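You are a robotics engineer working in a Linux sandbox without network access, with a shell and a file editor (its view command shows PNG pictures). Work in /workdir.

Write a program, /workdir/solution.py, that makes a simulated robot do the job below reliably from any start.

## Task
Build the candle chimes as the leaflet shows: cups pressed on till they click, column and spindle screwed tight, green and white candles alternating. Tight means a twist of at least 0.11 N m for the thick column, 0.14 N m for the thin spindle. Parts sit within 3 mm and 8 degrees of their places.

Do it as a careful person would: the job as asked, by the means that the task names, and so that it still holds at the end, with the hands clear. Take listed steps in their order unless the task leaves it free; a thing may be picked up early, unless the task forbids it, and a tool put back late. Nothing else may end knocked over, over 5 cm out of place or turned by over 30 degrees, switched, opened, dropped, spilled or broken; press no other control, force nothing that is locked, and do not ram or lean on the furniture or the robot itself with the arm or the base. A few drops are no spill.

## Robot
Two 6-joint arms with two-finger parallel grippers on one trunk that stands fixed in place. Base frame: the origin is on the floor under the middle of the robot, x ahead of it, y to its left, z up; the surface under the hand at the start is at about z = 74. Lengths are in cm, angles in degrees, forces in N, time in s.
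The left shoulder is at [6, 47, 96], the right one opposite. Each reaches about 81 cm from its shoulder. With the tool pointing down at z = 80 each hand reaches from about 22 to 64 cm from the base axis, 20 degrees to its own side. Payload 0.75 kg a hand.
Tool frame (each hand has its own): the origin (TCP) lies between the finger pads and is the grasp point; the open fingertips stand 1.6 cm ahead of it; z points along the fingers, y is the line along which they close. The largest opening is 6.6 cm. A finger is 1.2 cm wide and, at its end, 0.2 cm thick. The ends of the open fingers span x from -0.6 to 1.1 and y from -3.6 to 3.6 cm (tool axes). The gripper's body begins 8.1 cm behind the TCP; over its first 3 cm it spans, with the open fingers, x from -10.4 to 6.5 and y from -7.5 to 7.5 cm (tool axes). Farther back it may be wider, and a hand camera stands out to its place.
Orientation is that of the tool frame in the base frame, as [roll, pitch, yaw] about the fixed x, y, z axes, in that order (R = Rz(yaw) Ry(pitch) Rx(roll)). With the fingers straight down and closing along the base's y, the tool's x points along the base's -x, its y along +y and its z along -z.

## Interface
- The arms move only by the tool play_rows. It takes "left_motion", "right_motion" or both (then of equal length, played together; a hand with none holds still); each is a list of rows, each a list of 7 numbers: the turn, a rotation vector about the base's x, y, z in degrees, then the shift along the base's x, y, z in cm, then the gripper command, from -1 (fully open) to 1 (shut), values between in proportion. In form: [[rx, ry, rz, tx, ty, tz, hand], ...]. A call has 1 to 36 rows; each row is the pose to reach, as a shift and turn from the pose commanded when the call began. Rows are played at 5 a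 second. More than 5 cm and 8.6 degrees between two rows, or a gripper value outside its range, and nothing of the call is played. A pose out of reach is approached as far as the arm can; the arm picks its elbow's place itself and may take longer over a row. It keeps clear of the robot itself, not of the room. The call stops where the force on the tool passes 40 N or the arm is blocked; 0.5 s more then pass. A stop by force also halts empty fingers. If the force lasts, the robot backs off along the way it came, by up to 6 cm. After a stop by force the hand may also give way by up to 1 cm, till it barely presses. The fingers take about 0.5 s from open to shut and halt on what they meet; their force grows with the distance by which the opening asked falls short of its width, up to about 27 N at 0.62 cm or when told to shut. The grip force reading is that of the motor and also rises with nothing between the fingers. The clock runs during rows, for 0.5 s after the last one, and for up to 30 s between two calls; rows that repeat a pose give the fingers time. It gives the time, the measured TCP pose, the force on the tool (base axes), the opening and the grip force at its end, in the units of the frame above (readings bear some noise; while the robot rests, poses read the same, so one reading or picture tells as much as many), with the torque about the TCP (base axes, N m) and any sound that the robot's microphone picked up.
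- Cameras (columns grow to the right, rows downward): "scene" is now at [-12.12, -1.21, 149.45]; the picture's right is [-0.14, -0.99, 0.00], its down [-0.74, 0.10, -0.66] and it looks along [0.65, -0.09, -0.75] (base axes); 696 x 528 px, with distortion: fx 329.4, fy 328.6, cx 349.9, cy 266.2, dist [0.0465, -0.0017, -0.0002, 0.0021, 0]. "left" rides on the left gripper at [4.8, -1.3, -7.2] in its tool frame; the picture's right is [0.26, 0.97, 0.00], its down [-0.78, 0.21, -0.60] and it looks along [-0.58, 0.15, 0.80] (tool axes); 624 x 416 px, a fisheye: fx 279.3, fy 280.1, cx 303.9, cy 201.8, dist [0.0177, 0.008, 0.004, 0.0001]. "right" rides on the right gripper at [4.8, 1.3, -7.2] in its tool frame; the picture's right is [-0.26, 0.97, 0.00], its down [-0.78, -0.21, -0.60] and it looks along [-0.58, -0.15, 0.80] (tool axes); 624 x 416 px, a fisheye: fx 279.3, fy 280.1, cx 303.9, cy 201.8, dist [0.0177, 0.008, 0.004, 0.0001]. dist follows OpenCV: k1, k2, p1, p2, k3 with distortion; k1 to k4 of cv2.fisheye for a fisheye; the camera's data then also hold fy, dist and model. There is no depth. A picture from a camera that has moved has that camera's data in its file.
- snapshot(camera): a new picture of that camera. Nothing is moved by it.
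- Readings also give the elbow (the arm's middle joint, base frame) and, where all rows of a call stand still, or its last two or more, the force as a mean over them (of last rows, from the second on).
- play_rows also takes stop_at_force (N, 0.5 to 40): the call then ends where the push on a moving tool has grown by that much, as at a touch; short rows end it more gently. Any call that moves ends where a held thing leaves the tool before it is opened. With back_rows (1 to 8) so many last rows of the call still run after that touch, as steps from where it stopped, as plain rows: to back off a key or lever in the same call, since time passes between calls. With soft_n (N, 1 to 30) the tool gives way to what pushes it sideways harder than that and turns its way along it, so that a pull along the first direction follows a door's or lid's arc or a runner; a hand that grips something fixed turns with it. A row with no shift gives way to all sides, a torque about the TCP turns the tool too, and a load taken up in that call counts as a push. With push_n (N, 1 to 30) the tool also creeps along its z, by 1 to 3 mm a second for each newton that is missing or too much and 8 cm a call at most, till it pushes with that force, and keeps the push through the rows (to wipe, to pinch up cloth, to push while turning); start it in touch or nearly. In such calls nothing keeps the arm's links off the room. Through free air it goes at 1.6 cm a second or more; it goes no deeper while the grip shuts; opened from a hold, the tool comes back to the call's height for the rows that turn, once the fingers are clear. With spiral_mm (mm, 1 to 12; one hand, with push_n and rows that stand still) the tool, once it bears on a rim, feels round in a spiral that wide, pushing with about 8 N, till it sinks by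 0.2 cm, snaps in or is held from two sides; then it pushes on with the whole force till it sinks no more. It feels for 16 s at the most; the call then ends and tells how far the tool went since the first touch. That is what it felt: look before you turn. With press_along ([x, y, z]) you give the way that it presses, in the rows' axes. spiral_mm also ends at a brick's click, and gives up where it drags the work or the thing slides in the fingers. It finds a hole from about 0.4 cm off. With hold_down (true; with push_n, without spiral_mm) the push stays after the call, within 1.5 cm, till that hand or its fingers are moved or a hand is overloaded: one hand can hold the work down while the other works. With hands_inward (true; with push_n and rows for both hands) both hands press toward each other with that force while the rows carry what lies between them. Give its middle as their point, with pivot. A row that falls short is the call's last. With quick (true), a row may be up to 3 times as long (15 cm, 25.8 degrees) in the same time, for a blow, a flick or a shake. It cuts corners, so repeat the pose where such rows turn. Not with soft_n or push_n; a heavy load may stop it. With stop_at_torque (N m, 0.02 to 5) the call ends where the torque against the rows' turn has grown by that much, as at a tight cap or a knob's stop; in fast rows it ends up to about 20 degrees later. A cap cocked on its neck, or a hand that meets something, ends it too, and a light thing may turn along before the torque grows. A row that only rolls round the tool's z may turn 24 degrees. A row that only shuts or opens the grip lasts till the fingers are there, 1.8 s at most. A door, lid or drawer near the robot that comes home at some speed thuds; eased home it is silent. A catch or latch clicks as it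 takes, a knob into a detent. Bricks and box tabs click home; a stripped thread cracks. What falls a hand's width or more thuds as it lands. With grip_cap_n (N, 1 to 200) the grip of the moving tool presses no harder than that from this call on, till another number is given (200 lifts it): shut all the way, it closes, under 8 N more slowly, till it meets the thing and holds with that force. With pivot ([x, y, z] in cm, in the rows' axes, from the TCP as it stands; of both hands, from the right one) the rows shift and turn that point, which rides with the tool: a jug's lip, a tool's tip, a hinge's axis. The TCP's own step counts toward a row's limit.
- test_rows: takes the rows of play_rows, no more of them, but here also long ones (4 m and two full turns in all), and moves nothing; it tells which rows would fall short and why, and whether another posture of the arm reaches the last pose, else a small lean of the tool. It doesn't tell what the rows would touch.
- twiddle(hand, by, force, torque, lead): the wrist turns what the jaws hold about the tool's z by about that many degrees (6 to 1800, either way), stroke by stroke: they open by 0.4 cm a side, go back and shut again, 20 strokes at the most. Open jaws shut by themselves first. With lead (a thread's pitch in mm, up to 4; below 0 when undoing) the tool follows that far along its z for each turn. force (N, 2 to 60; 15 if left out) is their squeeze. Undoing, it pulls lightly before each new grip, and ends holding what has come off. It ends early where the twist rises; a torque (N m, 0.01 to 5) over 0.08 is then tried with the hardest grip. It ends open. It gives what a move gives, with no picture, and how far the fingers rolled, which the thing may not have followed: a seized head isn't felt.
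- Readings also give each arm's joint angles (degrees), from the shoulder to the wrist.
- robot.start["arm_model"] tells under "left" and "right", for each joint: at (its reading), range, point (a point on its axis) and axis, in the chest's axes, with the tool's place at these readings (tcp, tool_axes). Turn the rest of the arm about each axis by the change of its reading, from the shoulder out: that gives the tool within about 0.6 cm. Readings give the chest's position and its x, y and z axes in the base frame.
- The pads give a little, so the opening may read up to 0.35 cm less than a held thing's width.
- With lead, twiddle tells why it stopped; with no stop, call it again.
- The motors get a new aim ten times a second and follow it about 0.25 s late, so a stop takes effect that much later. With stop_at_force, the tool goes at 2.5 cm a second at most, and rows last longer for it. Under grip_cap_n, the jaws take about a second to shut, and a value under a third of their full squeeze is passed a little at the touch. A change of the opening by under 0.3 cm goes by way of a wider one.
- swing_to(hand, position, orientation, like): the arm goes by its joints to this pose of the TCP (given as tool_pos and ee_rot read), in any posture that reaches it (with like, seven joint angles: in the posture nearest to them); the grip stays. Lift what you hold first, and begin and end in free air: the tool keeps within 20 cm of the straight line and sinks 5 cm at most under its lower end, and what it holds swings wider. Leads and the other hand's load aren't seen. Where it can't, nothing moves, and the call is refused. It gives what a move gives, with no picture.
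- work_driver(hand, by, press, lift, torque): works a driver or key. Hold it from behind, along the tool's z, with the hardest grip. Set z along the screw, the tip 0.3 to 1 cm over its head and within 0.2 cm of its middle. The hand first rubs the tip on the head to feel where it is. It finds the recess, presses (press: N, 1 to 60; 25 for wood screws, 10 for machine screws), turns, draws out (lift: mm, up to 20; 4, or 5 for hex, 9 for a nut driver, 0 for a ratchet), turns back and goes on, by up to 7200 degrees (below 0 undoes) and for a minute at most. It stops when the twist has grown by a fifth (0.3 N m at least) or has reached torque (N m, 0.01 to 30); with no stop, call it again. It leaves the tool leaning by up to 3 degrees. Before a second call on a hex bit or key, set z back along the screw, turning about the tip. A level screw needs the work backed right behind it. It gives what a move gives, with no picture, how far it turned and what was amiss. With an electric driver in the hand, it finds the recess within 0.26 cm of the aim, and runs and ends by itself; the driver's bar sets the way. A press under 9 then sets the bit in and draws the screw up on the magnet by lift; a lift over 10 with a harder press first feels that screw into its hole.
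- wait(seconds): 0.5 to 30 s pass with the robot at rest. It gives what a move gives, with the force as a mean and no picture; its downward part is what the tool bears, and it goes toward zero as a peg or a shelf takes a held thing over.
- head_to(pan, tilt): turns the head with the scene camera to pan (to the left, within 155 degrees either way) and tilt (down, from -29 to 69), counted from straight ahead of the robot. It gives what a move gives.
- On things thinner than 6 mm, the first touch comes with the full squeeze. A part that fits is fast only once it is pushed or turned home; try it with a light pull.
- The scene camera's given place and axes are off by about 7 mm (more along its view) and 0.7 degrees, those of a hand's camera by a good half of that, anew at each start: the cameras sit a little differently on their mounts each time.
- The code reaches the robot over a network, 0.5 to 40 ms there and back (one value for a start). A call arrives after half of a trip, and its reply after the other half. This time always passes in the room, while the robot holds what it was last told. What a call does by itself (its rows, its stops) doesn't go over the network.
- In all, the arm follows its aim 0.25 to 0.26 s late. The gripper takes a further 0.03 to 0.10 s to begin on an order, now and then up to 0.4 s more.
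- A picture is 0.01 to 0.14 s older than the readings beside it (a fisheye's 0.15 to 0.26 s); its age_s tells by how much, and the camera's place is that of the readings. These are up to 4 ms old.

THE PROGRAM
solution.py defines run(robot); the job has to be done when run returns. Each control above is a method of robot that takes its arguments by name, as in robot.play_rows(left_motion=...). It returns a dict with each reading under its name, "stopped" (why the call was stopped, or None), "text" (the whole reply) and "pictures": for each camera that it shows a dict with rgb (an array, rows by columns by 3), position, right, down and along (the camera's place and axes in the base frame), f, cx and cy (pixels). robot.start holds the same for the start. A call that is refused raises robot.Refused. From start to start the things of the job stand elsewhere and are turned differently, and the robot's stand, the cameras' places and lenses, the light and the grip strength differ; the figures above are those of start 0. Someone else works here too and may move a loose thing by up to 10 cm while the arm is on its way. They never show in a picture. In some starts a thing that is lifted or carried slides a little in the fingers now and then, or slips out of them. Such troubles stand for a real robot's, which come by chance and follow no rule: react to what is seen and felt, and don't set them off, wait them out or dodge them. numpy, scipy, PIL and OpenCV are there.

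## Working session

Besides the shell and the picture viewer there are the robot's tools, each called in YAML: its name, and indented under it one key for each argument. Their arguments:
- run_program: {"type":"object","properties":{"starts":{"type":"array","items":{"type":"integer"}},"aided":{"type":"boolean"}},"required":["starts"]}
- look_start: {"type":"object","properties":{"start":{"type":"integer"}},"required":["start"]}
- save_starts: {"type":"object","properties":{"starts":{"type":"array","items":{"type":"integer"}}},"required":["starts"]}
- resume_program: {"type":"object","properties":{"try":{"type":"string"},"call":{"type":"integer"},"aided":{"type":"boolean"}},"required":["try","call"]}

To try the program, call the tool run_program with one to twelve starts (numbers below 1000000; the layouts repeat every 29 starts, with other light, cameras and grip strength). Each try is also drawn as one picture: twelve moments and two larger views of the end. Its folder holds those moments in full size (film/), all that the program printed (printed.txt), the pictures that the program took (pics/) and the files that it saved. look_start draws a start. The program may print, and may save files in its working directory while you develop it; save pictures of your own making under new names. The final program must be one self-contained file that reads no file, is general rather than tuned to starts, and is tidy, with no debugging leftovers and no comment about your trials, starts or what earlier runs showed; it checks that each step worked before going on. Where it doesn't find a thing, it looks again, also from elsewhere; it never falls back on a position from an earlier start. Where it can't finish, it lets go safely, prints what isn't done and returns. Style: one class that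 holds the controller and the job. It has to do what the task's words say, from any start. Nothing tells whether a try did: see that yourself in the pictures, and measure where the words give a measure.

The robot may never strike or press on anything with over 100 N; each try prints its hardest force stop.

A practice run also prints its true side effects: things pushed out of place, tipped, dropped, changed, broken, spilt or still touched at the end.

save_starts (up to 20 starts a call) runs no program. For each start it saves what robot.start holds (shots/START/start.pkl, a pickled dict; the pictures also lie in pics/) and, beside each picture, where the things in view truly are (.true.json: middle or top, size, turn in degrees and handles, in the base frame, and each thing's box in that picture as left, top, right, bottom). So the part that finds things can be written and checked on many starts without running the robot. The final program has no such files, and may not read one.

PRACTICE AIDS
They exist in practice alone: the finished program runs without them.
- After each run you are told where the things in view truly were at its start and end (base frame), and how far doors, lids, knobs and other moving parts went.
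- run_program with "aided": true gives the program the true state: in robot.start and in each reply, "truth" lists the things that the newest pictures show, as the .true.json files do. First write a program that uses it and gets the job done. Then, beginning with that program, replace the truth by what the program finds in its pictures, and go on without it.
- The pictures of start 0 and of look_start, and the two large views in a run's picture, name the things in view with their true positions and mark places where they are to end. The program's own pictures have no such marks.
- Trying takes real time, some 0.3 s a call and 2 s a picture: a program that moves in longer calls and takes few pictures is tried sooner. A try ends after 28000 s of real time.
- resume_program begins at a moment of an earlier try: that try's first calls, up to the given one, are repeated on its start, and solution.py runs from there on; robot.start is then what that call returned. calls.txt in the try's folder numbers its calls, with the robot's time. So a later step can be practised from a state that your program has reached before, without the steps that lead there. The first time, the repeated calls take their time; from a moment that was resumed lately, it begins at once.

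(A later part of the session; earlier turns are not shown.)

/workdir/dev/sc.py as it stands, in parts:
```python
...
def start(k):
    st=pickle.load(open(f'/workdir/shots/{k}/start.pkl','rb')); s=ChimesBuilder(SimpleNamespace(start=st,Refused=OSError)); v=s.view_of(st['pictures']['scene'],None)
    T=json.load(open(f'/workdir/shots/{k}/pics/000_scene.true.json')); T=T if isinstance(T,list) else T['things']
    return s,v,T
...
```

```bash
cd /workdir; cat src/f_job.py
```

```text
    # ---- Handling parts ----

    @staticmethod
    def new_seat(kind, parent, shift, turns=None, material=None):
        """A place for a part, with a penalty for each turn about it.

        It is on the table, in a holder or, if it is final, on another part.
        """
        seat = SimpleNamespace(kind=kind, parent=parent, local=pose(shift), material=material,
                               turns=turns or dict.fromkeys(ALL_ROUND, 0), entry=0, tilt=55,
                               final=bool(parent) and not parent.holds)
        if seat.final:
            seat.entry, seat.tilt = PARTS[kind].entry, PARTS[kind].tilt
        elif parent:
            seat.entry = parent.shape.bounds[1, 2] - shift[2]
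        seat.threaded = seat.final and PARTS[kind].torque > 0
        return seat

    def occupant(self, seat):
        return next((thing for thing in self.kit if thing.seat is seat), None)

    def offset(self, thing, seat):
        """A thing's pose in the axes of a seat."""
        return inverse(self.where(seat)) @ self.where(thing)

    def headroom(self, thing, tool):
        """How far a tool has to rise for its fingertips to be above a thing."""
        return self.cloud(thing)[:, 2].max() + 0.2 - fingertips(tool, 3)[:, 2].min()

    @staticmethod
    def is_fast(thing):
        return bool(thing.seat) and thing.kind in ("cup", "column", "bar", "spindle")

    def unsettle(self, thing, amount):
        """A thing may have moved by about so many cm, in the ways that are open to it."""
        yaw = 10 * (thing.period > 0)
        if thing.parent in self.arms:
            ways = [10, 20, yaw, 0.8, 0.5, 0.8]
        elif self.is_fast(thing):
            ways = [0, 0, yaw, 0, 0, 0]
        elif thing.seat:
            ways = [5, 5, 3 * yaw, 0.2, 0.2, 0.3]
        elif lean(self.where(thing)) > 4 or thing.parent:
            ways = [6, 6, 10, 1, 1, 0.3]
        else:
            ways = [0, 0, yaw, 1, 1, 0]
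        self.loosen(thing, np.multiply(ways, amount))

    def jolt(self, amount):
        """The foot may have slid by about so many cm, and what can turn on it may have turned."""
        self.loosen(self.foot, [0, 0, 18 * amount, amount, amount, 0])
        for thing in self.kit:
            if thing.seat and thing.period and not (thing.kind == "bar" and self.riders(thing)):
                play = 0.5 if self.is_fast(thing) else 2
                self.loosen(thing, [play, play, 4, 0, 0, 0])
                thing.turned = True

    def confirm(self, arm, *things):
        """Looks, and makes sure that these things are where they should be, or close by."""
        view = self.observe(arm)
        for thing in things:
            for item in reversed(list(self.lineage(thing))):
                if thing in view.seen or item in view.seen:
                    continue
                fit, hinted = self.look_around(view, item), item.parent is arm or item.seat
                item.sure = (not fit or fit.good or fit.edges.share < 0.25 or self.is_fast(item)
                             or bool(hinted) and fit.score > 0.27)
                if not item.sure:
                    if not hinted:
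                        self.lose(item)
                    raise RuntimeError(f"{item.name} is not where it was")

    def look_around(self, view, thing):
        """Fits a thing that may have moved; its pose is changed only on clear evidence."""
        before = self.covariance.copy(), thing.local
        self.unsettle(thing, 0.7)
        solid, others = self.with_riders(view, thing)
        if (thing.parent in self.arms or thing.period) and outline(view, solid, self.where(thing), others):
            self.examine(view, thing)
        fit = self.match(view, thing, solid, self.where(thing), others)
        if fit and fit.good and (fit.edges.share > 0.3 or fit.score > 0.52):
            return self.learn(view, fit)
        self.covariance, thing.local = before
        return fit

    def take(self, arm, thing, grasp):
        """Shuts the fingers on a thing."""
        def goal(lift):
            return raised(self.where(thing) @ grasp.pose, lift)

        def look(amount):
            self.unsettle(thing, amount)
            thing.turned = thing.turned or self.is_lying(thing)
            self.confirm(arm, thing)
            if np.linalg.norm(twist_between(planned, goal(0)) / [8, 8, 8, 1, 1, 1]) > 1.4:
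                raise RuntimeError(f"{thing.name} has shifted")

        planned = goal(0)
        headroom = self.headroom(thing, planned)
        arm.opening = grasp.width + 1.6
        self.travel(arm, goal(headroom + 2.5))
        look(0.15)
        if np.linalg.norm(twist_between(self.where(arm), goal(0))[3:5]) > 0.3:
            self.settle(arm, goal(headroom + 1), 0.3)
        self.line(arm, goal(0.8), 1.5, rest=1)
        look(0.03)
        low = fingertips(planned, grasp.width)[:, 2].min() < TABLE + 0.4
        arm.opening = grasp.width + (1.1 if low else 1.6)
        self.settle(arm, goal(0), 0.1 if thing.torque else 0.13, pace=0.4, upright=0.9 if low else 0.5)
        if low and self.reading[arm.name + "_force"][2] > 11:
            self.rise(arm, 0.1)
        self.shut(arm, thing, grasp)
        self.attach(thing, arm, self.where(thing), np.zeros(6))
        self.unsettle(thing, 0.15)

    def shut(self, arm, thing, grasp):
        if abs(self.grip(arm, 0) - grasp.width) > min(0.5, 0.6 * grasp.width):
            self.grip(arm, grasp.width + 1.6)
            self.unsettle(thing, 0.7)
            thing.sure = False
            raise RuntimeError(f"the fingers have missed {thing.name}")

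    def pick(self, arm, thing, grasp):
        """Takes a thing, draws it out of its holder and measures how it sits in the fingers."""
        depth = thing.parent.shape.bounds[1, 2] if thing.parent else max(1, thing.entry - 0.7)
        self.take(arm, thing, grasp)
        self.rise(arm, depth + 1.5, 0.8)
        self.confirm(arm, thing)

    def let_go(self, arm, thing, parent, place):
        """Takes most of the push off a thing and opens the fingers as far as there is room."""
        width, tool = self.opening(arm), self.where(arm)
        points = off_axis(place, self.obstacles(thing))
        points = points[points[:, 2] > fingertips(tool, width)[:, 2].min() + 0.1]
        self.attach(thing, parent, place, np.zeros(6))
        if thing.tight:
            # The grip is eased first, so that the wrist cannot undo the thread as it unwinds.
            arm.opening = width + 0.45
            self.play(arm, [arm.aim])
        self.play(arm, [0.4 * arm.aim + 0.6 * self.holding_aim(arm)])
        self.grip(arm, width + (1.6 if self.clearance(arm, tool, width + 1.6, points) > 0.6 else 0.9))

    def misfit(self, arm, thing, seat, amount):
        """Looks how far a held thing is beside and above a seat; both may have moved a little."""
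        self.unsettle(thing, amount)
        for item in self.lineage(seat.parent):
            self.unsettle(item, amount / 3)
        self.confirm(arm, thing, seat.parent)
        local = self.offset(thing, seat)
        at_mouth = carry(local, EZ * max(0, seat.entry - local[2, 3]))
        return np.linalg.norm(at_mouth[:2]), local[2, 3]

    def lower(self, arm, thing, seat):
        """Brings a held thing down onto a seat; False if this grip does not allow that."""
        def goal(lift):
            return self.where(seat) @ pose(trial + EZ * lift, EZ * turn) @ inverse(thing.local)

        def look(amount):
            self.misfit(arm, thing, seat, amount)
            if np.linalg.norm(twist_between(planned, goal(0)) / [7, 7, 20, 3, 3, 3]) > 1:
                raise RuntimeError(f"{thing.name} or its seat has shifted")

        grasp = SimpleNamespace(pose=inverse(thing.local), width=self.opening(arm))
        effort, turn = self.best_turn(arm, grasp, seat, self.obstacles(thing), {})
        if effort == np.inf or lean(thing.local) < 175 - seat.tilt or not self.is_firm(thing, grasp, seat):
            return False
        # After two misses it is tried a little beside the seat's middle, each time on another side.
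        trial = spin(EZ, 137 * thing.misses)[:3, 0] * 0.14 * (thing.misses > 1)
        if seat.threaded:
            turn += arm.side * self.joints_for(arm, goal(0))[5] + 155
        planned = goal(0)
        self.travel(arm, goal(seat.entry + 2))
        look(0.15)
        if seat.parent is None:
            self.line(arm, goal(-0.15), 0.4, free=False)
            return True
        self.settle(arm, goal(seat.entry + 0.7), 0.2, 3)
        look(0.03)
        self.settle(arm, goal(seat.entry + 0.5), 0.1, 4)
        if self.press(arm, thing, seat, goal):
            return True
        thing.misses += 1
        self.rise(arm, seat.entry + 1 - self.offset(thing, seat)[2, 3], 0.6)
        self.jolt(0.1)
        self.misfit(arm, thing, seat, 0.15)
        if thing.misses % 3 == 2:
            self.jolt(0.5)
            self.visit(self.middle(seat.parent))
        raise RuntimeError(f"{thing.name} has not gone onto its seat")

    def press(self, arm, thing, seat, goal):
        """Pushes a held thing home in stages, each only if it has entered; tells if it got there."""
        clicks = self.clicks
        stages = [seat.entry - depth for depth in (0.9, 1.8) if seat.entry > 1.3 * depth]
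        stages += [-thing.push - more for more in (0, 0.5, 0.9)]
        for count, stage in enumerate(stages):
            self.line(arm, goal(stage), 0.5 if seat.entry - stage > 4 else 0.3, free=False)
            if thing.kind == "cup" and self.clicks > clicks:
                return True
            aside, above = self.misfit(arm, thing, seat, 0.08)
            if seat.threaded:
                return aside < 0.17 and above < seat.entry + 0.1
            # The wheel gives way under a striker that stands on its rim.
            entered = 0.3 if thing.kind != "striker" else 1.1 if count else 0.4
            if aside > 0.4 or above > seat.entry - entered or lean(self.offset(thing, seat)) > 8:
                return False
            if thing.kind != "cup" and above < (0.45 if stage == stages[-1] else 0.25) and stage <= 0:
                return True
        return False

    def screw(self, arm, thing, seat):
        """Runs a part down its thread, stroke by stroke, and then twists it tight."""
        grasp, snug = next(self.grasps(thing, (0,))), False
        height = self.offset(thing, seat)[2, 3]
        for _ in range(16):
            self.attach(thing, seat.parent, raised(self.where(seat), height), np.zeros(6))
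            thing.seat = seat
            if snug:
                twist = self.tighten(arm)
                thing.tight, snug = twist > thing.torque, twist > 0.05
            else:
                snug = not all(self.roll(arm, angle, stop_at_torque=0.09) and self.twist(arm) < 0.08
                               for angle in (0, 163) if angle > arm.side * arm.aim[5])
            if self.opening(arm) < 1:
                self.jolt(1)
                self.foot.sure = thing.tight = False
                raise RuntimeError(f"{thing.name} has left the fingers")
            if thing.tight:
                return
            self.let_go(arm, thing, seat.parent, raised(self.where(thing), -min(0.09, height)))
            arm.opening = 4.6
            self.roll(arm, -163)
            self.loosen(thing, [0.5, 0.5, 0, 0.02, 0.02, 0.06])
            self.jolt(0.3)
            self.confirm(arm, self.foot, thing)
            height, yaw = self.offset(thing, seat)[2, 3], heading(-self.where(arm)[:2, 0])
            point = self.where(thing)[:3, 3] + EZ * grasp.pose[2, 3]
            self.settle(arm, downward(point, yaw) @ pose(-EX * (0.27 if snug else 0.13)), 0.1, 4)
            self.shut(arm, thing, grasp)
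        raise LookupError(f"{thing.name} does not come tight")

    def twist(self, arm):
        """The clockwise torque that the hand puts on a thing, with the wrist's friction taken off."""
        return -self.read_pose(arm)[:3, 2] @ self.reading[arm.name + "_ft_torque"] - WRIST_FRICTION

    def tighten(self, arm):
        """Twists on in small steps and gives the greatest twist felt.

        A stop on torque would not do here: the wrist springs back from it and undoes the thread.
        """
        greatest = 0
        for _ in range(12):
            self.roll(arm, arm.side * arm.aim[5] + 7)
            greatest = max(greatest, self.twist(arm))
            if greatest > TIGHT or self.opening(arm) < 1.85:
                break
        return greatest

    def leave(self, arm, thing, seat):
        """Lets go of a thing on its seat, draws back and looks at it."""
        local, clicks = self.offset(thing, seat), self.clicks
        shift = local[:3, 3] * (0 if seat.parent else [1, 1, 0])
        place = self.where(seat) @ pose(shift, EZ * heading(local[:2, 0]) * (thing.period > 0))
        self.let_go(arm, thing, seat.parent, place)
        if seat.parent:
            thing.seat = seat if seat.final else None
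            self.loosen(thing, np.multiply([1.5, 1.5, 0, 0.06, 0.06, 0.15], 1 - 0.6 * self.is_fast(thing)))
            self.jolt(0.25 if thing.torque else 0.05)
        else:
            self.tie(thing, self.dependence(arm, place[:3, 3]) * np.c_[[0, 0, thing.period > 0, 1, 1, 0]])
            self.unsettle(thing, 0.2)
        self.rise(arm, self.headroom(thing, self.where(arm)) + 1.5, 1.2)
        if thing.kind == "cup" and self.clicks < clicks:
            self.unseat(thing)
        self.confirm(arm, thing)

    def unseat(self, thing):
        self.attach(thing, None, self.where(thing), [2, 2, 2, 0.1, 0.1, 0.1])
        thing.seat = None

    def sits_well(self, thing):
        local, middle = self.offset(thing, thing.seat), EZ * thing.shape.middle[2]
        return np.linalg.norm(carry(local, middle) - middle) < 0.3 and lean(local) < 8

    def put_down(self, arm, *seats):
        """Leaves what a hand holds on a free part of the table, standing if that can be done."""
        thing = self.load(arm)
        for seat in (*seats, *(seat for _, seat in self.resting_seats(thing, [arm], arm))):
            if thing.sure and self.lower(arm, thing, seat):
                self.leave(arm, thing, seat)
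                return
        tool = self.laying_pose(arm, thing)
        self.travel(arm, raised(tool, 5))
        self.line(arm, tool, 0.5, free=False, stop_at_force=18)
        self.let_go(arm, thing, None, self.where(thing))
        self.lose(thing)
        self.line(arm, raised(self.where(arm) @ pose(-2 * EZ), 0.3), 0.7, rest=1)
        self.rise(arm, thing.shape.radius + 2.5)

    def shift(self, thing, picks, next_arm):
        """Moves a thing to a free part of the table, upright if it can; tells if there was a way."""
        arms = [arm for arm in self.arms if any(way[1] is arm and way[0] < picks[0][0] + 1 for way in picks)]
        ways = [(*self.best_way(thing, picks, seat), penalty, [seat])
                for penalty, seat in self.resting_seats(thing, arms, next_arm)]
        if self.is_lying(thing):
            ways.append((*min(picks, key=lambda way: way[0] + way[2].tilt / 6), 12, []))
        effort, arm, grasp, _, seats = min(ways, key=lambda way: way[0] + way[3], default=[np.inf] * 5)
        if effort == np.inf:
            return next_arm is not picks[0][1] and self.shift(thing, picks, picks[0][1])
        self.pick(arm, thing, grasp)
        if seats and not seats[0].parent:
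            # A grip is never quite as planned, which may put a far place just out of reach.
            nearer = unit((arm.shoulder - seats[0].local)[:3, 3] * [1, 1, 0])
            seats.append(self.new_seat(thing.kind, None, carry(seats[0].local, nearer)))
        self.put_down(arm, *seats)
        return True

    # ---- The steps of the leaflet ----

    def take_stock(self, seat=None):
        """Frees the hands of all but a part for this seat, and makes sure of everything in doubt."""
        for arm in self.arms:
            thing = self.load(arm)
            if thing and not (thing.sure and seat and self.suits(thing, seat)):
                self.put_down(arm)
        self.find_all()

    @staticmethod
    def suits(thing, seat):
        return thing.kind == seat.kind and seat.material in (None, thing.material) and not thing.seat

    def place_foot(self):
        """One move toward having the foot where both arms can work on it; True once it is there."""
        foot = self.foot
        self.take_stock()
        self.work_place = self.choose_work_place()
        way = self.work_place - self.where(foot)[:3, 3]
        if np.linalg.norm(way) > 1.5 and foot.relays < 3 + min(foot.misses, 3):
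            screwing = min(self.arms, key=lambda arm: self.span(arm, self.work_place))
            for thing in self.in_the_way(self.work_place):
                picks = self.picks(thing)
                if picks and self.shift(thing, picks, screwing if thing.torque else picks[0][1]):
                    return False
            points = self.obstacles(foot, *self.riders(foot))
            places = [pose(way * share) @ self.where(foot) for share in np.linspace(0.2, 1, 5)]
            options = [(sum(self.effort(arm, place @ grasp.pose, 2, 3, points) for place in places) / 3
                        + effort, arm, grasp) for effort, arm, grasp in self.picks(foot)]
            effort, arm, grasp = min(options, key=lambda option: option[0], default=[np.inf] * 3)
            if effort < np.inf:
                self.slide(arm, grasp, way)
                return False
        self.work_place = None
        return True

    def slide(self, arm, grasp, way):
        """Draws the foot over the table by its stud; where it has stuck before, more lightly and slowly."""
        foot = self.foot
        self.take(arm, foot, grasp)
        goal = pose(way + 0.8 * unit(way) + EZ * (0.2 if foot.misses else -0.2)) @ self.where(arm)
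        foot.misses += not self.line(arm, goal, 0.4 if foot.misses else 0.6, free=False)
        foot.relays += 1
        self.let_go(arm, foot, None, resting(foot.shape, self.middle(foot), heading(self.where(foot)[:2, 0])))
        self.unsettle(foot, 0.5)
        foot.sure = False
        self.rise(arm, 7)
        self.observe(arm)

    def prepare(self, seat):
        """Chooses a part, arm and grasp for a seat; None if it first had to move something."""
        self.take_stock()
        spot = self.where(seat)[:3, 3]
        things = sorted((thing for thing in self.things if self.suits(thing, seat)),
                        key=lambda thing: (-thing.relays, np.linalg.norm(self.middle(thing) - spot)))
        for thing in things:
            picks = self.picks(thing)
            effort, arm, grasp = self.best_way(thing, picks, seat)
            awkward = picks and effort > picks[0][0] + 3
            if awkward and thing.relays < 7 and self.relay(thing, picks, seat, effort):
                thing.relays += 1
                return None
            if effort < np.inf:
                return arm, thing, grasp
        self.make_room(things)
        return None

    def relay(self, thing, picks, seat, effort):
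        """Moves a part to where it can be gripped better, if that beats the direct way's effort."""
        if thing.kind == "striker":
            return self.is_lying(thing) and self.shift(thing, picks, picks[0][1])
        any_pick = [(grasp.penalty, arm, grasp) for grasp in self.grasps(thing) for arm in self.arms]
        least, next_arm, _ = self.best_way(thing, any_pick, seat)
        detour = 3 + 5 * thing.relays + 4 * (thing.kind == "candle")
        worth_it = self.is_lying(thing) or effort > picks[0][0] + least + detour
        return worth_it and least < np.inf and self.shift(thing, picks, next_arm)

    def make_room(self, things):
        """No hand can bring one of these parts: looks at them anew, or moves a neighbour away."""
        things[0].misses += 1
        if things[0].misses % 3 == 1:
            self.lose(things[0])
            return
        neighbours = [(np.linalg.norm(self.middle(item) - self.middle(thing)), item) for thing in things
                      for item in self.things if item.entry and not item.parent and item not in things]
        for distance, item in sorted(neighbours, key=lambda pair: pair[0]):
            if distance < 14 and item.relays < 2 and (picks := self.picks(item)):
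                item.relays += 1
                if self.shift(item, picks, picks[0][1]):
                    return
        raise LookupError(f"no hand can bring {things[0].name} to its seat")

    def fill(self, seat):
        """One move toward having a part on a seat."""
        self.take_stock(seat)
        arm = next((arm for arm in self.arms if self.load(arm)), None)
        thing = self.occupant(seat)
        if thing:
            effort, arm, grasp = self.best_way(thing, self.picks(thing), seat)
            if effort == np.inf:
                raise LookupError(f"no hand can get at {thing.name}")
            self.take(arm, thing, grasp)
        else:
            if not arm:
                if not (plan := self.prepare(seat)):
                    return
                self.pick(*plan)
                arm = plan[0]
            thing = self.load(arm)
            if not (self.suits(thing, seat) and self.lower(arm, thing, seat)):
                self.put_down(arm)
                return
        if seat.threaded:
            self.screw(arm, thing, seat)
        self.leave(arm, thing, seat)

    def is_done(self, seat):
        thing = self.occupant(seat)
        return thing and (thing.tight or not seat.threaded)

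    def fill_seats(self):
        """One move toward having a part on each seat so far; True once they all sit well."""
        for seat in self.seats:
            thing = self.occupant(seat)
            loose = thing and not (self.is_fast(thing) or self.riders(thing))
            if loose and thing.sure and not self.sits_well(thing):
                self.unseat(thing)
            if not self.is_done(seat):
                self.fill(seat)
                return False
        certain = all(self.occupant(seat).sure for seat in self.seats)
        self.take_stock()
        return certain

    def square_bar(self, bar, spindle):
        """Pushes the clamped bar round with two open fingers till it lies between the cups.

        It is only ever pushed clockwise, which cannot undo a thread.
        """
        def surplus():
            return (heading(self.offset(bar, bar.seat)[:2, 0]) + 7) % 90 - 7

        self.take_stock()
        if surplus() < 6 or bar.relays > 5:
            return True
        bar.relays += 1
        arm = min(self.arms, key=lambda arm: self.span(arm, self.middle(bar)) + 2 * (arm.parked > 0))
        tool = min((downward(self.where(bar)[:3, 3], heading(self.where(bar)[:2, 0]) + turn)
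                    @ pose((-0.3, 0, -1.6)) for turn in (-30, 150)),
                   key=lambda tool: abs(arm.side * self.joints_for(arm, tool)[5] + 65))
        arm.opening = 5.4
        self.travel(arm, raised(tool, 11))
        self.settle(arm, raised(tool, 2), 0.25, pace=1.5)
        self.settle(arm, tool, 0.1, pace=0.5)
        self.grip(arm, arm.opening)
        slack = 24
        for _ in range(4):
            self.roll(arm, arm.side * arm.aim[5] + surplus() + slack, stop_at_torque=0.45)
            self.jolt(0.2)
            self.foot.turned = True
            self.confirm(arm, self.foot, bar)
            slack = 0
            if surplus() < 3.5:
                break
        self.roll(arm, arm.side * arm.aim[5] - 20)
        self.rise(arm, self.headroom(spindle, self.where(arm)) + 1.5)
        self.jolt(0.05)
        self.confirm(arm, self.foot, bar)
        return False

    def true_up(self, seat):
        """Leads a hanging striker round till its clover and the wheel stand as in the leaflet."""
        def lack(thing):
            wanted = min(thing.seat.turns, key=thing.seat.turns.get)
            return (wanted - heading(self.offset(thing, thing.seat)[:2, 0]) + 90) % 180 - 90

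        def path(tool):
            hub, held = self.where(wheel), inverse(self.where(seat)) @ tool
            return [hub @ spin(EZ, about_hub) @ seat.local @ spin(EZ, about_stem) @ held
                    for about_hub, about_stem in np.linspace(0, [lack(wheel), lack(striker)], 16)]

        if not self.fill_seats():
            return False
        wheel, striker = seat.parent, self.occupant(seat)
        if np.abs([lack(wheel), lack(striker), lack(wheel) + lack(striker)]).max() < 6 or striker.relays > 1:
            return True
        points, ways = self.obstacles(striker), []
        for arm, grasp in itertools.product(self.arms, self.grasps(striker)):
            if self.is_firm(striker, grasp, seat):
                tools = path(self.where(striker) @ grasp.pose)
                effort = max(self.effort(arm, tool, grasp.width + 1.6, 3, points) for tool in tools)
                effort += self.detour(arm, tools[0])
                ways.append((effort + grasp.penalty + grasp.tilt / 5, arm, grasp))
        effort, arm, grasp = min(ways, key=lambda way: way[0])
        if effort == np.inf:
            return True
        striker.relays += 1
        self.take(arm, striker, grasp)
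        self.follow(arm, [self.joints_for(arm, tool) for tool in path(self.where(arm))[1:]], free=False)
        wheel.local = wheel.local @ spin(EZ, lack(wheel))
        self.leave(arm, striker, seat)
        return False

    def persist(self, step, *arguments):
        """Repeats a step until it is done, drawing back after each mishap."""
        self.snags = []
        for _ in range(16):
            try:
                if step(*arguments):
                    return
            except (RuntimeError, ValueError, self.robot.Refused) as mishap:
                print(f"Trying again: {mishap}.")
                self.snags += [self.where(arm) for arm in self.arms if not arm.parked]
                self.draw_back()
        raise LookupError("too many mishaps")

    def draw_back(self):
        """Opens and raises a hand that is at work and carries nothing."""
        for arm in self.arms:
            if not arm.parked and not self.load(arm):
                self.grip(arm, arm.opening or self.opening(arm) + 1.6)
                self.rise(arm, 3)

    def mount(self, kind, parent, shift, turns=None, material=None):
        seat = self.new_seat(kind, parent, shift, turns, material)
        self.seats.append(seat)
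        self.persist(self.fill_seats)
        return self.occupant(seat)

    def build(self):
        foot = self.foot
        crosswise = {turn: 3.5 * abs(np.cos(np.radians(turn))) ** 0.3 for turn in ALL_ROUND}
        self.persist(self.survey)
        self.persist(self.place_foot)
        pegs = [carry(spin(EZ, angle), [PEG_RADIUS, 0, 0.8]) for angle in range(45, 360, 90)]
        side = min(self.arms, key=lambda arm: arm.parked).side
        cups = [self.mount("cup", foot, peg)
                for peg in sorted(pegs, key=lambda peg: side * carry(self.where(foot), peg)[1])]
        # Once the column stands, the foot cannot be drawn by its stud, nor can a hand reach across it.
        self.persist(self.place_foot)
        self.persist(self.prepare, self.new_seat("spindle", foot, EZ * 8.2))
        column = self.mount("column", foot, EZ * 1.4)
        # The bar is to lie between the cups, in the direction that leaves most room for the candles.
        # It is laid on a little short of that, since the spindle draws it along as it comes tight.
        toward = heading(carry(inverse(self.where(column)), self.arms[0].shoulder[:3, 3]))
        bar = self.mount("bar", column, EZ * 6.2, {
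            turn + BAR_LEAD: 3 * np.sin(np.radians(turn - toward)) ** 2 for turn in range(0, 360, 90)})
        spindle = self.mount("spindle", column, EZ * 6.8)
        self.persist(self.square_bar, bar, spindle)
        # Nothing twists the foot from here on, and the parts above it hide its marks.
        foot.marks = None
        for x in (-PIN_RADIUS, PIN_RADIUS):
            self.mount("bell", bar, (x, 0, 0.6))
        for cup in cups:
            angle = heading(carry(inverse(self.where(bar)), self.middle(cup)))
            self.mount("candle", cup, EZ * 1.3, material="green" if angle % 180 < 90 else "white")
        along = 90 * round(heading(bar.local[:2, 0]) / 90)
        wheel = self.mount("wheel", spindle, EZ * 6.4, {along + turn: crosswise[turn] for turn in crosswise})
        for x in (-EYELET_RADIUS, EYELET_RADIUS):
            self.mount("striker", wheel, (x, 0, -5.3), crosswise)
        for seat in self.seats[:-3:-1]:
            self.persist(self.true_up, seat)
        for thing in self.kit:
            thing.sure = thing.sure and (not thing.seat or self.is_fast(thing))
        self.persist(self.fill_seats)

    def clear_hands(self):
        self.draw_back()
        for arm in sorted(self.arms, key=lambda arm: arm.parked):
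            if self.load(arm):
                self.put_down(arm)
            self.park(arm)
        return True

    def work(self):
        """Does the whole job; where it cannot, it leaves things safe and says what is missing."""
        for phase in (self.build, lambda: self.persist(self.clear_hands)):
            try:
                phase()
            except (LookupError, self.robot.Refused) as trouble:
                print(f"Cannot go on: {trouble}.")
        undone = [thing.name for thing in self.kit
                  if thing.entry and not (thing.seat and self.is_done(thing.seat))]
        print(f"Not done: {', '.join(undone)}." if undone else "The chimes are built.")


def run(robot):
    ChimesBuilder(robot).work()
```

```bash
cd /workdir; cat dev/t37.py; cat dev/stub.py; cat dev/harness.py | head -150
```

```text
from t34 import *
import main,inspect,time
B=SHAPES['bell']
att=lambda step:[(y,r) for r in stable_rolls(B) for y in range(0,360 if r%180 else 1,step)]
mid=lambda p:carry(p,B.middle)
def true(n):
    u,w=P[n]; v=view(n); spot=on_level(v,[np.array([623-u*1.5,415-w*1.5])],75.2)[0]
    return v,max(filter(None,[fit_shape(v,B,resting(B,spot,y,136),np.diag([5,5,5,.4,.4,.15])**2,(),1) for y in range(0,360,10)]),key=lambda f:f.score)
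T={n:true(n) for n in (540,542,560,562)}
src=inspect.getsource(main.likely_twists)
ring=[np.zeros(3)]+[1.3*spin(EZ,a)[:3,0] for a in range(15,360,60)]
for const in (40,10):
  exec(src.replace('+ 40',f'+ {const}'),vars(main))
  for rn,R in (('one',ring[:1]),('ring',ring)):
    for name,d in (('upright',[.3,.3,.3,.5,.5,.1]),('lying',[8,8,6,.5,.5,.5]),('narrow',[3,3,5,.35,.35,.15])):
      o=[]; t0=time.time()
      for n,(w,g) in T.items():
        spot=mid(g.pose)+[-1,-1.05,0]
        fs=[fit_shape(w,B,resting(B,spot+r,*x),np.diag(d)**2,(),1) for x in att(10 if rn=='one' else 20) for r in R]
        f=max(filter(None,fs),key=lambda f:f.score-.003*f.surprise)
        h=fit_shape(w,B,f.pose,np.diag([8,8,6,.5,.5,.5])**2)
        o.append('%.2f(%.1f)>%.2f'%(f.score,np.linalg.norm(mid(f.pose)-mid(g.pose)),h.score))
      print(const,rn,name,*o,'%.1fs'%((time.time()-t0)/4))
import os,sys
os.environ['OMP_NUM_THREADS']='1'; os.environ['OPENBLAS_NUM_THREADS']='1'
sys.path.insert(0,'/workdir/dev')
from run import go
def run(robot): go(robot)
import sys,pickle,time,os,copy
sys.path.insert(0,'/workdir/dev')
import main
from main import *
np.set_printoptions(precision=2,suppress=True,linewidth=200)
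KIND={'chimes foot':'foot','candle cup':'cup','bell':'bell','thick column':'column','thin spindle':'spindle','green chime candle':'candle','white chime candle':'candle','clover striker':'striker','fan wheel':'wheel','bell bar':'bar'}
LOG=None
def log(*a):
    global LOG
    if LOG is None: LOG=open('log.txt','w')
    print(*a,file=LOG,flush=True)
class Spy:
    def __init__(s,r): s.r=r; s.start=r.start; s.Refused=r.Refused; s.n=0; s.truth=r.start.get('truth'); s.calls=[]; s.loud=True; s.limit=1e9
    def __getattr__(s,k):
        def f(**kw):
            r=getattr(s.r,k)(**kw); s.n+=1; s.truth=r.get('truth')
            s.calls.append((s.n,k,kw,{a:b for a,b in r.items() if a not in('pictures',)}))
            if r.get('time',0)>s.limit or os.path.exists('/workdir/STOP'): print('LIMIT'); raise KeyboardInterrupt
            e=[l for l in r['text'].split('\n') if not l.startswith(('time','left_','right_','chest','head','left joints','right joints','truth','taken','stops so far'))]
            if e:
                log(s.n,'  >>',e)
                if s.loud: print(s.n,'  >>',e)
            return r
        return f
class Dev(ChimesBuilder):
    def __init__(s,robot,ckpt=None):
        spy=Spy(robot); s.cur=None; os.makedirs('ov',exist_ok=True)
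        if ckpt:
            d=pickle.load(open(ckpt,'rb')); spy.n=d.pop('n'); s.__dict__.update(d); s.robot=spy; s.__dict__.setdefault('snags',[])
            for x in s.seats: x.final=True
            for t in s.kit: t.shape=SHAPES[t.kind]; vars(t).setdefault('marks',MARKS.get(t.kind)); vars(t).update({k:v for k,v in vars(PARTS[t.kind]).items() if k!='material'})
        else: super().__init__(spy)
    def state(s):
        d={k:v for k,v in s.__dict__.items() if k not in('robot','cur')}; d['n']=s.robot.n
        sh=[t.shape for t in s.kit]
        for t in s.kit: t.shape=None
        b=pickle.dumps(d)
        for t,x in zip(s.kit,sh): t.shape=x
        return b
    def ckpt(s,tag=''):
        open(f'ck_{s.robot.n}.pkl','wb').write(s.state()); log('CKPT',s.robot.n,tag,s.reading['time'])
    def flush(s):
        if s.cur is not None: cv2.imwrite(f'ov/{s.cur.n:04d}.jpg',s.cur.ov[::-1,::-1,::-1] if s.cur.arm else s.cur.ov[...,::-1],[1,92])
        s.cur=None
    def view_of(s,picture,arm):
        s.flush(); v=super().view_of(picture,arm); v.n=s.robot.n; v.ov=cv2.resize(v.rgb,None,fx=2,fy=2,interpolation=cv2.INTER_CUBIC); s.cur=v
        cov=s.covariance; s.covariance=np.float32(cov)
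        pickle.dump((s.state(),dict(picture,rgb=cv2.imencode('.png',picture['rgb'])[1]),arm and arm.name,s.robot.truth),open(f'ov/{v.n:04d}.pkl','wb')); s.covariance=cov
        return v
    def true(s,thing):
        m=carry(s.where(thing),thing.shape.middle)
        c=[t for t in (s.robot.truth or []) if KIND.get(t['name'])==thing.kind]
        return min(c,key=lambda t:np.linalg.norm(m-t['centre']),default=None)
    def cmp(s,thing):
        W=s.where(thing); m=carry(W,thing.shape.middle); t=s.true(thing)
        return f"{thing.name} est {m} yaw {heading(W[:2,0]):.1f} lean {lean(W):.1f}"+(f" | true {t['centre']} {t['yaw']} {t['tilt']}" if t else '')
    def match(s,view,item,solid,place,*a,**k):
        f=super().match(view,item,solid,place,*a,**k)
        if f: f.item=item
        return f
    def learn(s,view,f):
        super().learn(view,f)
        if f:
            item=f.item
            for u in project(view,carry(s.where(item) if hasattr(item,'kind') and f.good else f.pose,f.edges.points)): cv2.circle(view.ov,(int(u[0]*2+1),int(u[1]*2+1)),1,(0,0,255) if f.good else (255,0,0),-1)
            log(view.n,'  fit','ok ' if f.good else 'BAD','sc %.2f sur %.1f vis %.2f d %.0f'%(f.score,f.surprise,f.edges.share,np.linalg.norm(f.pose[:3,3]-view.pose[:3,3])),f.twist,s.cmp(item) if hasattr(item,'kind') else 'finger')
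        return f
    def finish(s):
        s.flush(); pickle.dump(s.robot.calls,open('calls.pkl','wb'))
```

```bash
cd /workdir; cat src/c_motion.py; grep -n "def near_edge" -A22 src/a_head.py; grep -n "def is_steel" -A25 src/a_head.py
```

```text
    # ---- Moving the arms ----

    @staticmethod
    def trail(arm, joints, way):
        """How far weight and friction keep the joints from their aim; way is -1, 0 or 1 for each."""
        load = weight_torques(joints)
        sag = np.array([0, 0.13, 0, 0, 0.03, 0]) + np.array([0, 0.167, 0.09, 0, 0.3, 0]) * load
        drag = np.array([0.16, 0.51, 0.15, 0.2, 0.22, 0.16]) + np.array([0, 0.083, 0.09, 0, 0, 0]) * abs(load)
        share = (np.asarray(way) + 1) / 2
        return sag - drag * way + arm.trail[0] * (1 - share) + arm.trail[1] * share

    def holding_aim(self, arm):
        """The aim that keeps an arm where it is without pushing."""
        joints = self.read_joints(arm)
        return joints - self.trail(arm, joints, 0)

    def fade(self, arm, before):
        """What was learnt about the tool's error at one posture counts for less at another."""
        keep = np.exp(-np.abs(self.read_joints(arm) - before).sum() / 60)
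        slots = arm.slots[-6:]
        self.errors[slots] *= keep
        self.covariance[slots, :] *= keep
        self.covariance[:, slots] *= keep
        self.covariance[slots, slots] += (1.1 - keep ** 2) * arm.deviations[-6:] ** 2

    def load(self, arm):
        return next(iter(self.riders(arm)), None)

    def play(self, arm, aims, **options):
        """Sends joint aims as rows; tells whether they were all played."""
        aims, load = list(aims), self.load(arm)
        arm.parked = 0
        while aims:
            before, origin = self.read_joints(arm), link_poses(arm.side, arm.aim)[-1]
            count = 1
            while count < min(36, len(aims)) and np.abs(aims[count] - arm.aim)[[0, 3, 5]].sum() < 170:
                count += 1
            rows = [[*twist_between(origin, link_poses(arm.side, aim)[-1]).tolist(),
                     1 - 2 * arm.opening / FULL_OPENING] for aim in aims[:count]]
            self.reading = self.robot.play_rows(**{arm.name + "_motion": rows}, **options)
            arm.aim, aims = aims[count - 1], aims[count:]
            self.fade(arm, before)
            heard = str(self.reading.get("heard"))
            self.clicks += heard.count("snap") - heard.count("pop")
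            cut_short = self.reading["stopped"] or "out of reach" in self.reading["text"]
            if cut_short:
                arm.aim, arm.in_step = self.holding_aim(arm), False
            if load and not arm.opening and self.opening(arm) < 0.15:
                self.lose(load)
                raise RuntimeError(f"{load.name} has left the fingers")
            if cut_short:
                return False
        return True

    def swing(self, arm, joints):
        """Goes to an aim given outright, so that later rows count from a known pose."""
        aim = joints - self.trail(arm, joints, 0)
        tool = arm.shoulder @ link_poses(arm.side, aim)[-1]
        angles = [heading(tool[2, :0:-1][1:]), -np.degrees(np.arcsin(tool[2, 0])), heading(tool[:2, 0])]
        self.reading = self.robot.swing_to(hand=arm.name, position=tool[:3, 3].tolist(),
                                           orientation=[float(a) for a in angles],
                                           like=np.insert(aim, 2, 0).tolist())
        arm.aim, arm.in_step = aim, True

    def follow(self, arm, path, free=True, rest=2, **options):
        """Leads the joints along a path with their friction made up for, then lets them rest."""
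        path = np.array([self.read_joints(arm), *path])
        steps = np.diff(path, axis=0)
        ways = np.clip(steps * len(steps) / 0.08, -1, 1)
        aims = [joints - self.trail(arm, joints, way) for joints, way in zip(path, [ways[0], *ways])]
        if np.abs(steps[0]).max() > 3:
            del aims[0]
        done = self.play(arm, self.in_rows(arm, aims + aims[-1:] * rest), **options)
        if done and free and rest:
            miss = np.clip(self.read_joints(arm) - path[-1], -0.5, 0.5)
            for row, way in enumerate((-1, 1)):
                arm.trail[row] += 0.25 * miss * (way * steps[-3:].sum(0) > 0.6) * (ways[-1] == way)
        return done

    @staticmethod
    def in_rows(arm, aims):
        """Puts more aims between those that are too far apart for one row."""
        result = [arm.aim]
        for aim in aims:
            last = result[-1]
            step = twist_between(link_poses(arm.side, last)[-1], link_poses(arm.side, aim)[-1])
            limit = 8.3 if np.abs(aim - last)[:5].max() > 1e-6 else 23.5
            turn = max(np.linalg.norm(step[:3]), *abs(aim - last))
            count = int(max(turn / limit, np.linalg.norm(step[3:]) / 4.8)) + 1
            result += [last + (aim - last) * (k + 1) / count for k in range(count)]
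        return result[1:]

    def line(self, arm, goal, pace=1.0, **options):
        """Moves the tool straight to a true pose, by pace cm a row."""
        start = self.where(arm)
        twist = twist_between(start, goal)
        count = int(max(np.linalg.norm(twist[3:]) / pace, np.linalg.norm(twist[:3]) / 5)) + 1
        return self.follow(arm, [self.joints_for(arm, nudged(start, twist * (k + 1) / count))
                                 for k in range(count)], **options)

    def settle(self, arm, goal, within, tries=5, pace=1.0, upright=0.5):
        """Repeats a move until the tool rests close to the goal; upright weighs a miss in height."""
        for _ in range(tries):
            miss = twist_between(self.where(arm), goal)
            if np.linalg.norm(miss * [0.05, 0.05, 0.05, 1, 1, upright]) < within:
                break
            if not self.line(arm, goal, pace, rest=1):
                raise RuntimeError(f"the {arm.name} arm was stopped near its goal")

    def travel(self, arm, goal):
        """Goes to a pose in free air by the lowest clear way, with the other arm out of the way."""
        self.park(self.arms[arm.side < 0])
        self.cross(arm, goal)

    def park(self, arm, aside=39):
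        """Draws an arm back until its hand is at least so far to its own side."""
        if arm.parked < aside:
            tool = downward((26, -aside * arm.side, 104), 0)
            wrist = np.clip(self.read_joints(arm)[5], -100, 100) - self.joints_for(arm, tool)[5]
            self.cross(arm, tool @ spin(EZ, wrist * arm.side))
            arm.parked = aside

    def cross(self, arm, goal):
        """Up, across and down; what turn of the wrist does not fit into that is made on the way."""
        def joints_at(tool, height):
            # Where the arm cannot get so high with the tool as it is, the tool leans outward.
            axis = unit(np.cross((tool - arm.shoulder)[:3, 3], EZ))
            for angle in range(0, 60, 2):
                joints = self.joints_for(arm, nudged(tool, np.r_[axis * angle, 0, 0, height - tool[2, 3]]))
                if joints[2] > JOINT_LOW[2] - 3:
                    break
            return np.clip(joints, JOINT_LOW - 3, JOINT_HIGH + 3)

        def is_clear(tool):
            if load and (box_distance(load.shape.bounds[None], tool @ load.local, points) < 2.2
                         or lowest_point(load.shape, tool @ load.local) < TABLE + 0.9):
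                return False
            return (self.clearance(arm, tool, opening, points) > 2.2
                    and carry(tool, BODY_CORNERS)[:, 2].min() > TABLE + 1.8)

        if not arm.in_step:
            self.swing(arm, self.read_joints(arm))
        start, load = self.where(arm), self.load(arm)
        points, opening = self.obstacles(load), max(arm.opening, self.opening(arm))
        lowest = min(start[2, 3], goal[2, 3])
        for level in np.arange(lowest, 112, 1.5):
            heights = np.maximum(level, [start[2, 3], goal[2, 3]])
            first, last = joints_at(start, heights[0]), joints_at(goal, heights[1])
            rows = int(np.max(abs(last - first)[:5] / [2, 2.5, 4, 7, 7])) + 3
            extra = np.eye(6)[5] * (last - first - np.clip(last - first, -5 * rows, 5 * rows))
            shares = np.linspace(0, 1, rows)
            way = [first + share * extra for share in np.linspace(0, 1, int(abs(extra[5]) / 22 + 0.9), False)]
            way += [first + extra + (share - np.sin(2 * np.pi * share) / 12) * (last - first - extra)
                    for share in shares]
            tools = [self.tool_pose(arm, joints) for joints in way]
            dip = heights.min() - min(tool[2, 3] for tool in tools)
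            if dip < 0.5 * (1 + level - lowest) and all(map(is_clear, tools)):
                break
        up = [joints_at(start, z) for z in np.arange(heights[0], start[2, 3], -3)[::-1]]
        down = [joints_at(goal, z) for z in np.arange(goal[2, 3], heights[1], 2.5)[::-1]]
        if not self.follow(arm, up + way[1:] + down, rest=1):
            raise RuntimeError(f"the {arm.name} arm was stopped on its way")

    def rise(self, arm, height, pace=1.5):
        self.line(arm, raised(self.where(arm), height), pace, rest=1)

    def roll(self, arm, angle, **options):
        """Turns the last joint alone; a greater angle is clockwise from above."""
        if not arm.in_step and arm.opening:
            self.swing(arm, self.read_joints(arm))
        aim = np.r_[arm.aim[:5], angle * arm.side]
        return self.play(arm, self.in_rows(arm, [aim, aim] if arm.opening else [aim]), **options)

    def grip(self, arm, opening):
        arm.opening = opening
        self.play(arm, [self.holding_aim(arm)] * 2)
        return self.opening(arm)
626:def near_edge(view, maps):
627-    """The least x at which a hand's camera sees bare table."""
628-    seen = maps["seen"] * (abs(MAP_POINTS[..., 1] - view.pose[1, 3]) < 25)
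629-    return MAP_POINTS[0, np.argmax((maps["bare"] * seen).sum(0) > 0.5 * seen.sum(0) + 8), 0]
630-
631-
632-def silhouette(view, solid, place, corner=(0, 0), size=MAP_SIZE):
633-    """The part of the table that a shape hides, in a window of the maps."""
634-    eye, corners = view.pose[:3, 3], carry(place, solid.corners)
635-    stretch = (eye[2] - TABLE) / np.maximum(eye[2] - corners[..., 2:], 0.2)
636-    cells = (eye[:2] + (corners - eye)[..., :2] * stretch - MAP_ORIGIN) * MAP_SCALE - corner
637-    mask = np.zeros((size[1] * 3, size[0] * 3), np.float32)
638-    for piece in np.int32(cells * 3 + 1.5):
639-        cv2.fillConvexPoly(mask, cv2.convexHull(piece), 1)
640-    return cv2.resize(mask, size, interpolation=cv2.INTER_AREA)
641-
642-
643-def lowest_point(solid, place):
644-    return carry(place, solid.corners)[..., 2].min()
645-
646-
647-def resting(solid, spot, yaw=0, roll=0):
648-    """The pose of a shape that lies on the table with its middle over a spot."""
563:def is_steel(view, fit):
564-    """Whether a fitted bell is as grey all over as the picture is on the whole."""
565-    def blueness(colours):
566-        return (colours[..., 2] + 3.0) / (colours[..., :2].max(-1) + 3.0)
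567-
568-    points = np.concatenate([EZ + (fit.edges.points[fit.edges.rim] - EZ) * k for k in (0.2, 0.4, 0.6, 0.8)])
569-    inside, whole = sample(view.rgb, project(view, carry(fit.pose, points))[None]), view.rgb[::8, ::8]
570-    return np.percentile(blueness(inside), 12) > 0.78 * np.median(blueness(whole[whole[..., 1] > 25]))
571-
572-
573-MAP_ORIGIN, MAP_SCALE, MAP_SIZE = np.array([14.0, -78.0]), 4, (284, 568)
574-MAP_POINTS = np.dstack([*np.meshgrid(*(MAP_ORIGIN[k] + np.arange(MAP_SIZE[k]) / MAP_SCALE for k in (0, 1))),
575-                        np.full(MAP_SIZE[::-1], TABLE)])
576-
577-
578-def ramp(values, low, high):
579-    return np.float32(np.clip((values - low) / (high - low), 0, 1))
580-
581-
582-def table_maps(view, seen):
583-    """The picture laid flat on the table, as maps of how strongly each material shows.
584-
585-    The leaflet, whose drawings look like parts, is left out and given as points on it.
586-    """
587-    points = MAP_POINTS.reshape(-1, 3)
588-    seen = seen * in_frame(view, points).reshape(MAP_SIZE[::-1])
```

```bash
cd /workdir; ls runs | tail -30; cat runs/070_*520010*/printed.txt; cat dev/run.py
```

```text
066_start986019
067_start145024
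067_start435011
067_start986019
068_start145024
068_start435011
069_start310001
069_start310002
069_start310003
069_start310004
069_start310005
069_start310006
069_start310007
069_start310008
069_start310009
069_start310010
069_start310011
069_start310012
070_start520002
070_start520003
070_start520004
070_start520005
070_start520006
070_start520007
070_start520008
070_start520009
070_start520010
070_start520011
070_start520012
070_start520013
Trying again: bell 2 has left the fingers.
Trying again: bell 2 has shifted.
Trying again: bell 2 is not where it was.
Trying again: bell 2 has shifted.
Trying again: bell 2 has shifted.
Trying again: bell 2 has shifted.
Trying again: bell 2 is not where it was.
Trying again: bell 2 has shifted.
Trying again: bell 2 has shifted.
Trying again: bell 2 has shifted.
Trying again: the right arm was stopped on its way.
Trying again: the right arm was stopped on its way.
Trying again: the right arm was stopped on its way.
Trying again: the right arm was stopped on its way.
Trying again: the right arm was stopped on its way.
Cannot go on: too many mishaps.
Not done: bell 2, candle 1, candle 2, candle 3, candle 4, wheel 1, striker 1, striker 2.
from harness import *
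import traceback
class R(Dev):
    def note_(s,*a):
        log(s.robot.n,'##',*a,'t=%.0f'%s.reading['time'])
    def persist(s,step,*a):
        s.__dict__.setdefault('done',0); k=s.k; s.k+=1
        if k<s.done: return
        try: super().persist(step,*a)
        except (IndexError,KeyError): print(traceback.format_exc()); raise
        s.done+=1; tag=s.seats[-1].kind if step.__name__=='fill_seats' else step.__name__; s.ckpt(tag)
        s.brief.append('%d:%s'%(s.robot.n,tag))
        if s.k==s.stop: raise KeyboardInterrupt
    def mount(s,*a,**k):
        s.km+=1
        if s.km>len(s.seats): return super().mount(*a,**k)
        s.persist(s.fill_seats); return s.occupant(s.seats[s.km-1])
    def sight(s,v):
        t0=time.process_time(); b=[t.name for t in s.kit if t.found]; super().sight(v); new=[t for t in s.kit if t.found and t.name not in b]
        if new or time.process_time()-t0>.2: s.note_('sight %.0fs'%(time.process_time()-t0),' '.join('%s%s%.0f'%(t.kind,s.middle(t)[:2].round(),lean(s.where(t))) for t in new))
    def lose(s,t): s.note_('lose',s.cmp(t)); super().lose(t)
    def orient(s,v,t):
        b=t.local; super().orient(v,t)
        if b is not t.local: s.note_('orient %.0f'%turn_of(inverse(b)@t.local)[2],s.cmp(t))
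    def unseat(s,t): say('unseat',t.name); s.note_('unseat',s.cmp(t)); super().unseat(t)
    def take(s,arm,t,g):
        s.ckpt('take'); s.note_('take',arm.name,t.name,'tilt',g.tilt,'w',g.width,s.joints_for(arm,s.where(t)@g.pose)); super().take(arm,t,g); s.note_('taken',s.reading[arm.name+'_opening'],twist_between(inverse(g.pose),t.local)); s.g=g
    def pick(s,arm,t,g):
        super().pick(arm,t,g); s.note_('picked',s.reading[arm.name+'_opening'],twist_between(inverse(g.pose),t.local))
    def lower(s,arm,t,seat):
        s.note_('lower',t.name,'on',seat.parent.name if seat.parent else seat.local[:2,3]); r=super().lower(arm,t,seat); s.note_('lowered',r,s.offset(t,seat)[:3,3],'F',s.reading[arm.name+'_force'],s.read_joints(arm)); return r
    def misfit(s,arm,t,seat,a):
        r=super().misfit(arm,t,seat,a); log(s.robot.n,'  misfit',np.array(r),'lean %.0f'%lean(t.local),s.reading[arm.name+'_force']); return r
    def leave(s,arm,t,seat):
        r=super().leave(arm,t,seat); s.note_('left',s.offset(t,seat)[:3,3],s.cmp(t)); return r
    def yaws(s):
        T={t['name']:t['yaw'] for t in s.robot.truth or []}; return [T.get(x) for x in('chimes foot','thick column','bell bar','thin spindle')]
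    def let_go(s,arm,t,*a):
        super().let_go(arm,t,*a)
        if t.tight: s.note_('released',s.yaws())
    def tighten(s,arm):
        r=super().tighten(arm); s.note_('tighten %.2f'%r); s.tw.append(round(float(r),2)); return r
    def roll(s,arm,a,**k):
        r=super().roll(arm,a,**k)
        if k or not arm.opening: s.note_('roll',*k.values(),r,'q6 %.0f'%s.read_joints(arm)[5],'tw %.2f'%s.twist(arm),s.reading[arm.name+'_opening'],s.yaws())
        return r
    def settle(s,arm,goal,*a,**k):
        n=s.robot.n; super().settle(arm,goal,*a,**k); log(s.robot.n,'  settle',s.robot.n-n,twist_between(s.where(arm),goal))
def say(*a):
    log(CUR[0].robot.n,'##','SAY',*a); CUR.append(0)
    if len(CUR)<7 or not a[0].startswith('Try'): print(CUR[0].robot.n,*[x.replace('Trying again: ','')[:70] for x in a])
main.print=say; CUR=[]
def go(robot,ck=None,stop=None,limit=2000,cls=R):
    cv2.setNumThreads(1); s=cls(robot,ck); s.robot.limit=limit; CUR.append(s); s.k=s.km=0; s.stop=stop; s.brief=[]; s.tw=[]; s.robot.loud=False
    try: s.work()
    except KeyboardInterrupt: pass
    except Exception: print(s.robot.n,''.join(traceback.format_exc().splitlines(True)[-7:]))
    finally: print(' '.join(s.brief[-2:]),s.tw,'cpu %.0f'%time.process_time()); s.finish()
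def _tu(s,seat):
    w=seat.parent; t=s.occupant(seat)
    if t: s.note_('true_up',np.array([heading(x.local[:2,0]) for x in (w,t)]),s.cmp(w),s.cmp(t))
    return ChimesBuilder.true_up(s,seat)
_tu.__name__='true_up'; R.true_up=_tu
```

```bash
cd /workdir; ls runs/070_start520010 | head; tail -50 runs/070_start520010/calls.txt | cut -c1-220
```

```text
calls.txt
film
film.png
pics
printed.txt
solution.py
594 1137.0 s snapshot
595 1139.3 s play_rows
596 1140.8 s play_rows
597 1146.9 s play_rows
598 1147.0 s snapshot
599 1152.1 s play_rows
600 1152.1 s snapshot
601 1157.2 s play_rows
602 1157.2 s snapshot
603 1166.4 s play_rows
604 1167.3 s play_rows
605 1171.2 s play_rows
606 1171.3 s snapshot
607 1181.4 s play_rows
608 1181.4 s snapshot
609 1193.8 s play_rows
610 1193.8 s snapshot
611 1196.4 s play_rows
612 1198.0 s play_rows
613 1204.5 s play_rows
614 1204.5 s snapshot
615 1207.0 s play_rows
616 1208.5 s play_rows
617 1215.2 s play_rows
618 1215.2 s snapshot
619 1217.7 s play_rows
620 1219.2 s play_rows
621 1228.5 s play_rows
622 1229.4 s play_rows
623 1230.9 s play_rows
624 1236.3 s swing_to
625 1238.0 s play_rows
626 1239.0 s play_rows
627 1240.5 s play_rows
628 1246.0 s swing_to
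629 1247.7 s play_rows
630 1248.7 s play_rows
631 1250.2 s play_rows
632 1255.9 s swing_to
633 1257.7 s play_rows
634 1258.6 s play_rows
635 1260.2 s play_rows
636 1265.7 s swing_to
637 1267.4 s play_rows
638 1268.4 s play_rows
639 1269.9 s play_rows
640 1270.8 s play_rows
641 1272.3 s play_rows
642 1273.1 s swing_to
643 1278.4 s play_rows
```

```bash
cd /workdir; cat > solution.py <<'EOF'
def run(robot):
    print(robot.start["text"][:1500]); print(robot.start["stopped"])
EOF
```

```text
(no output)
```

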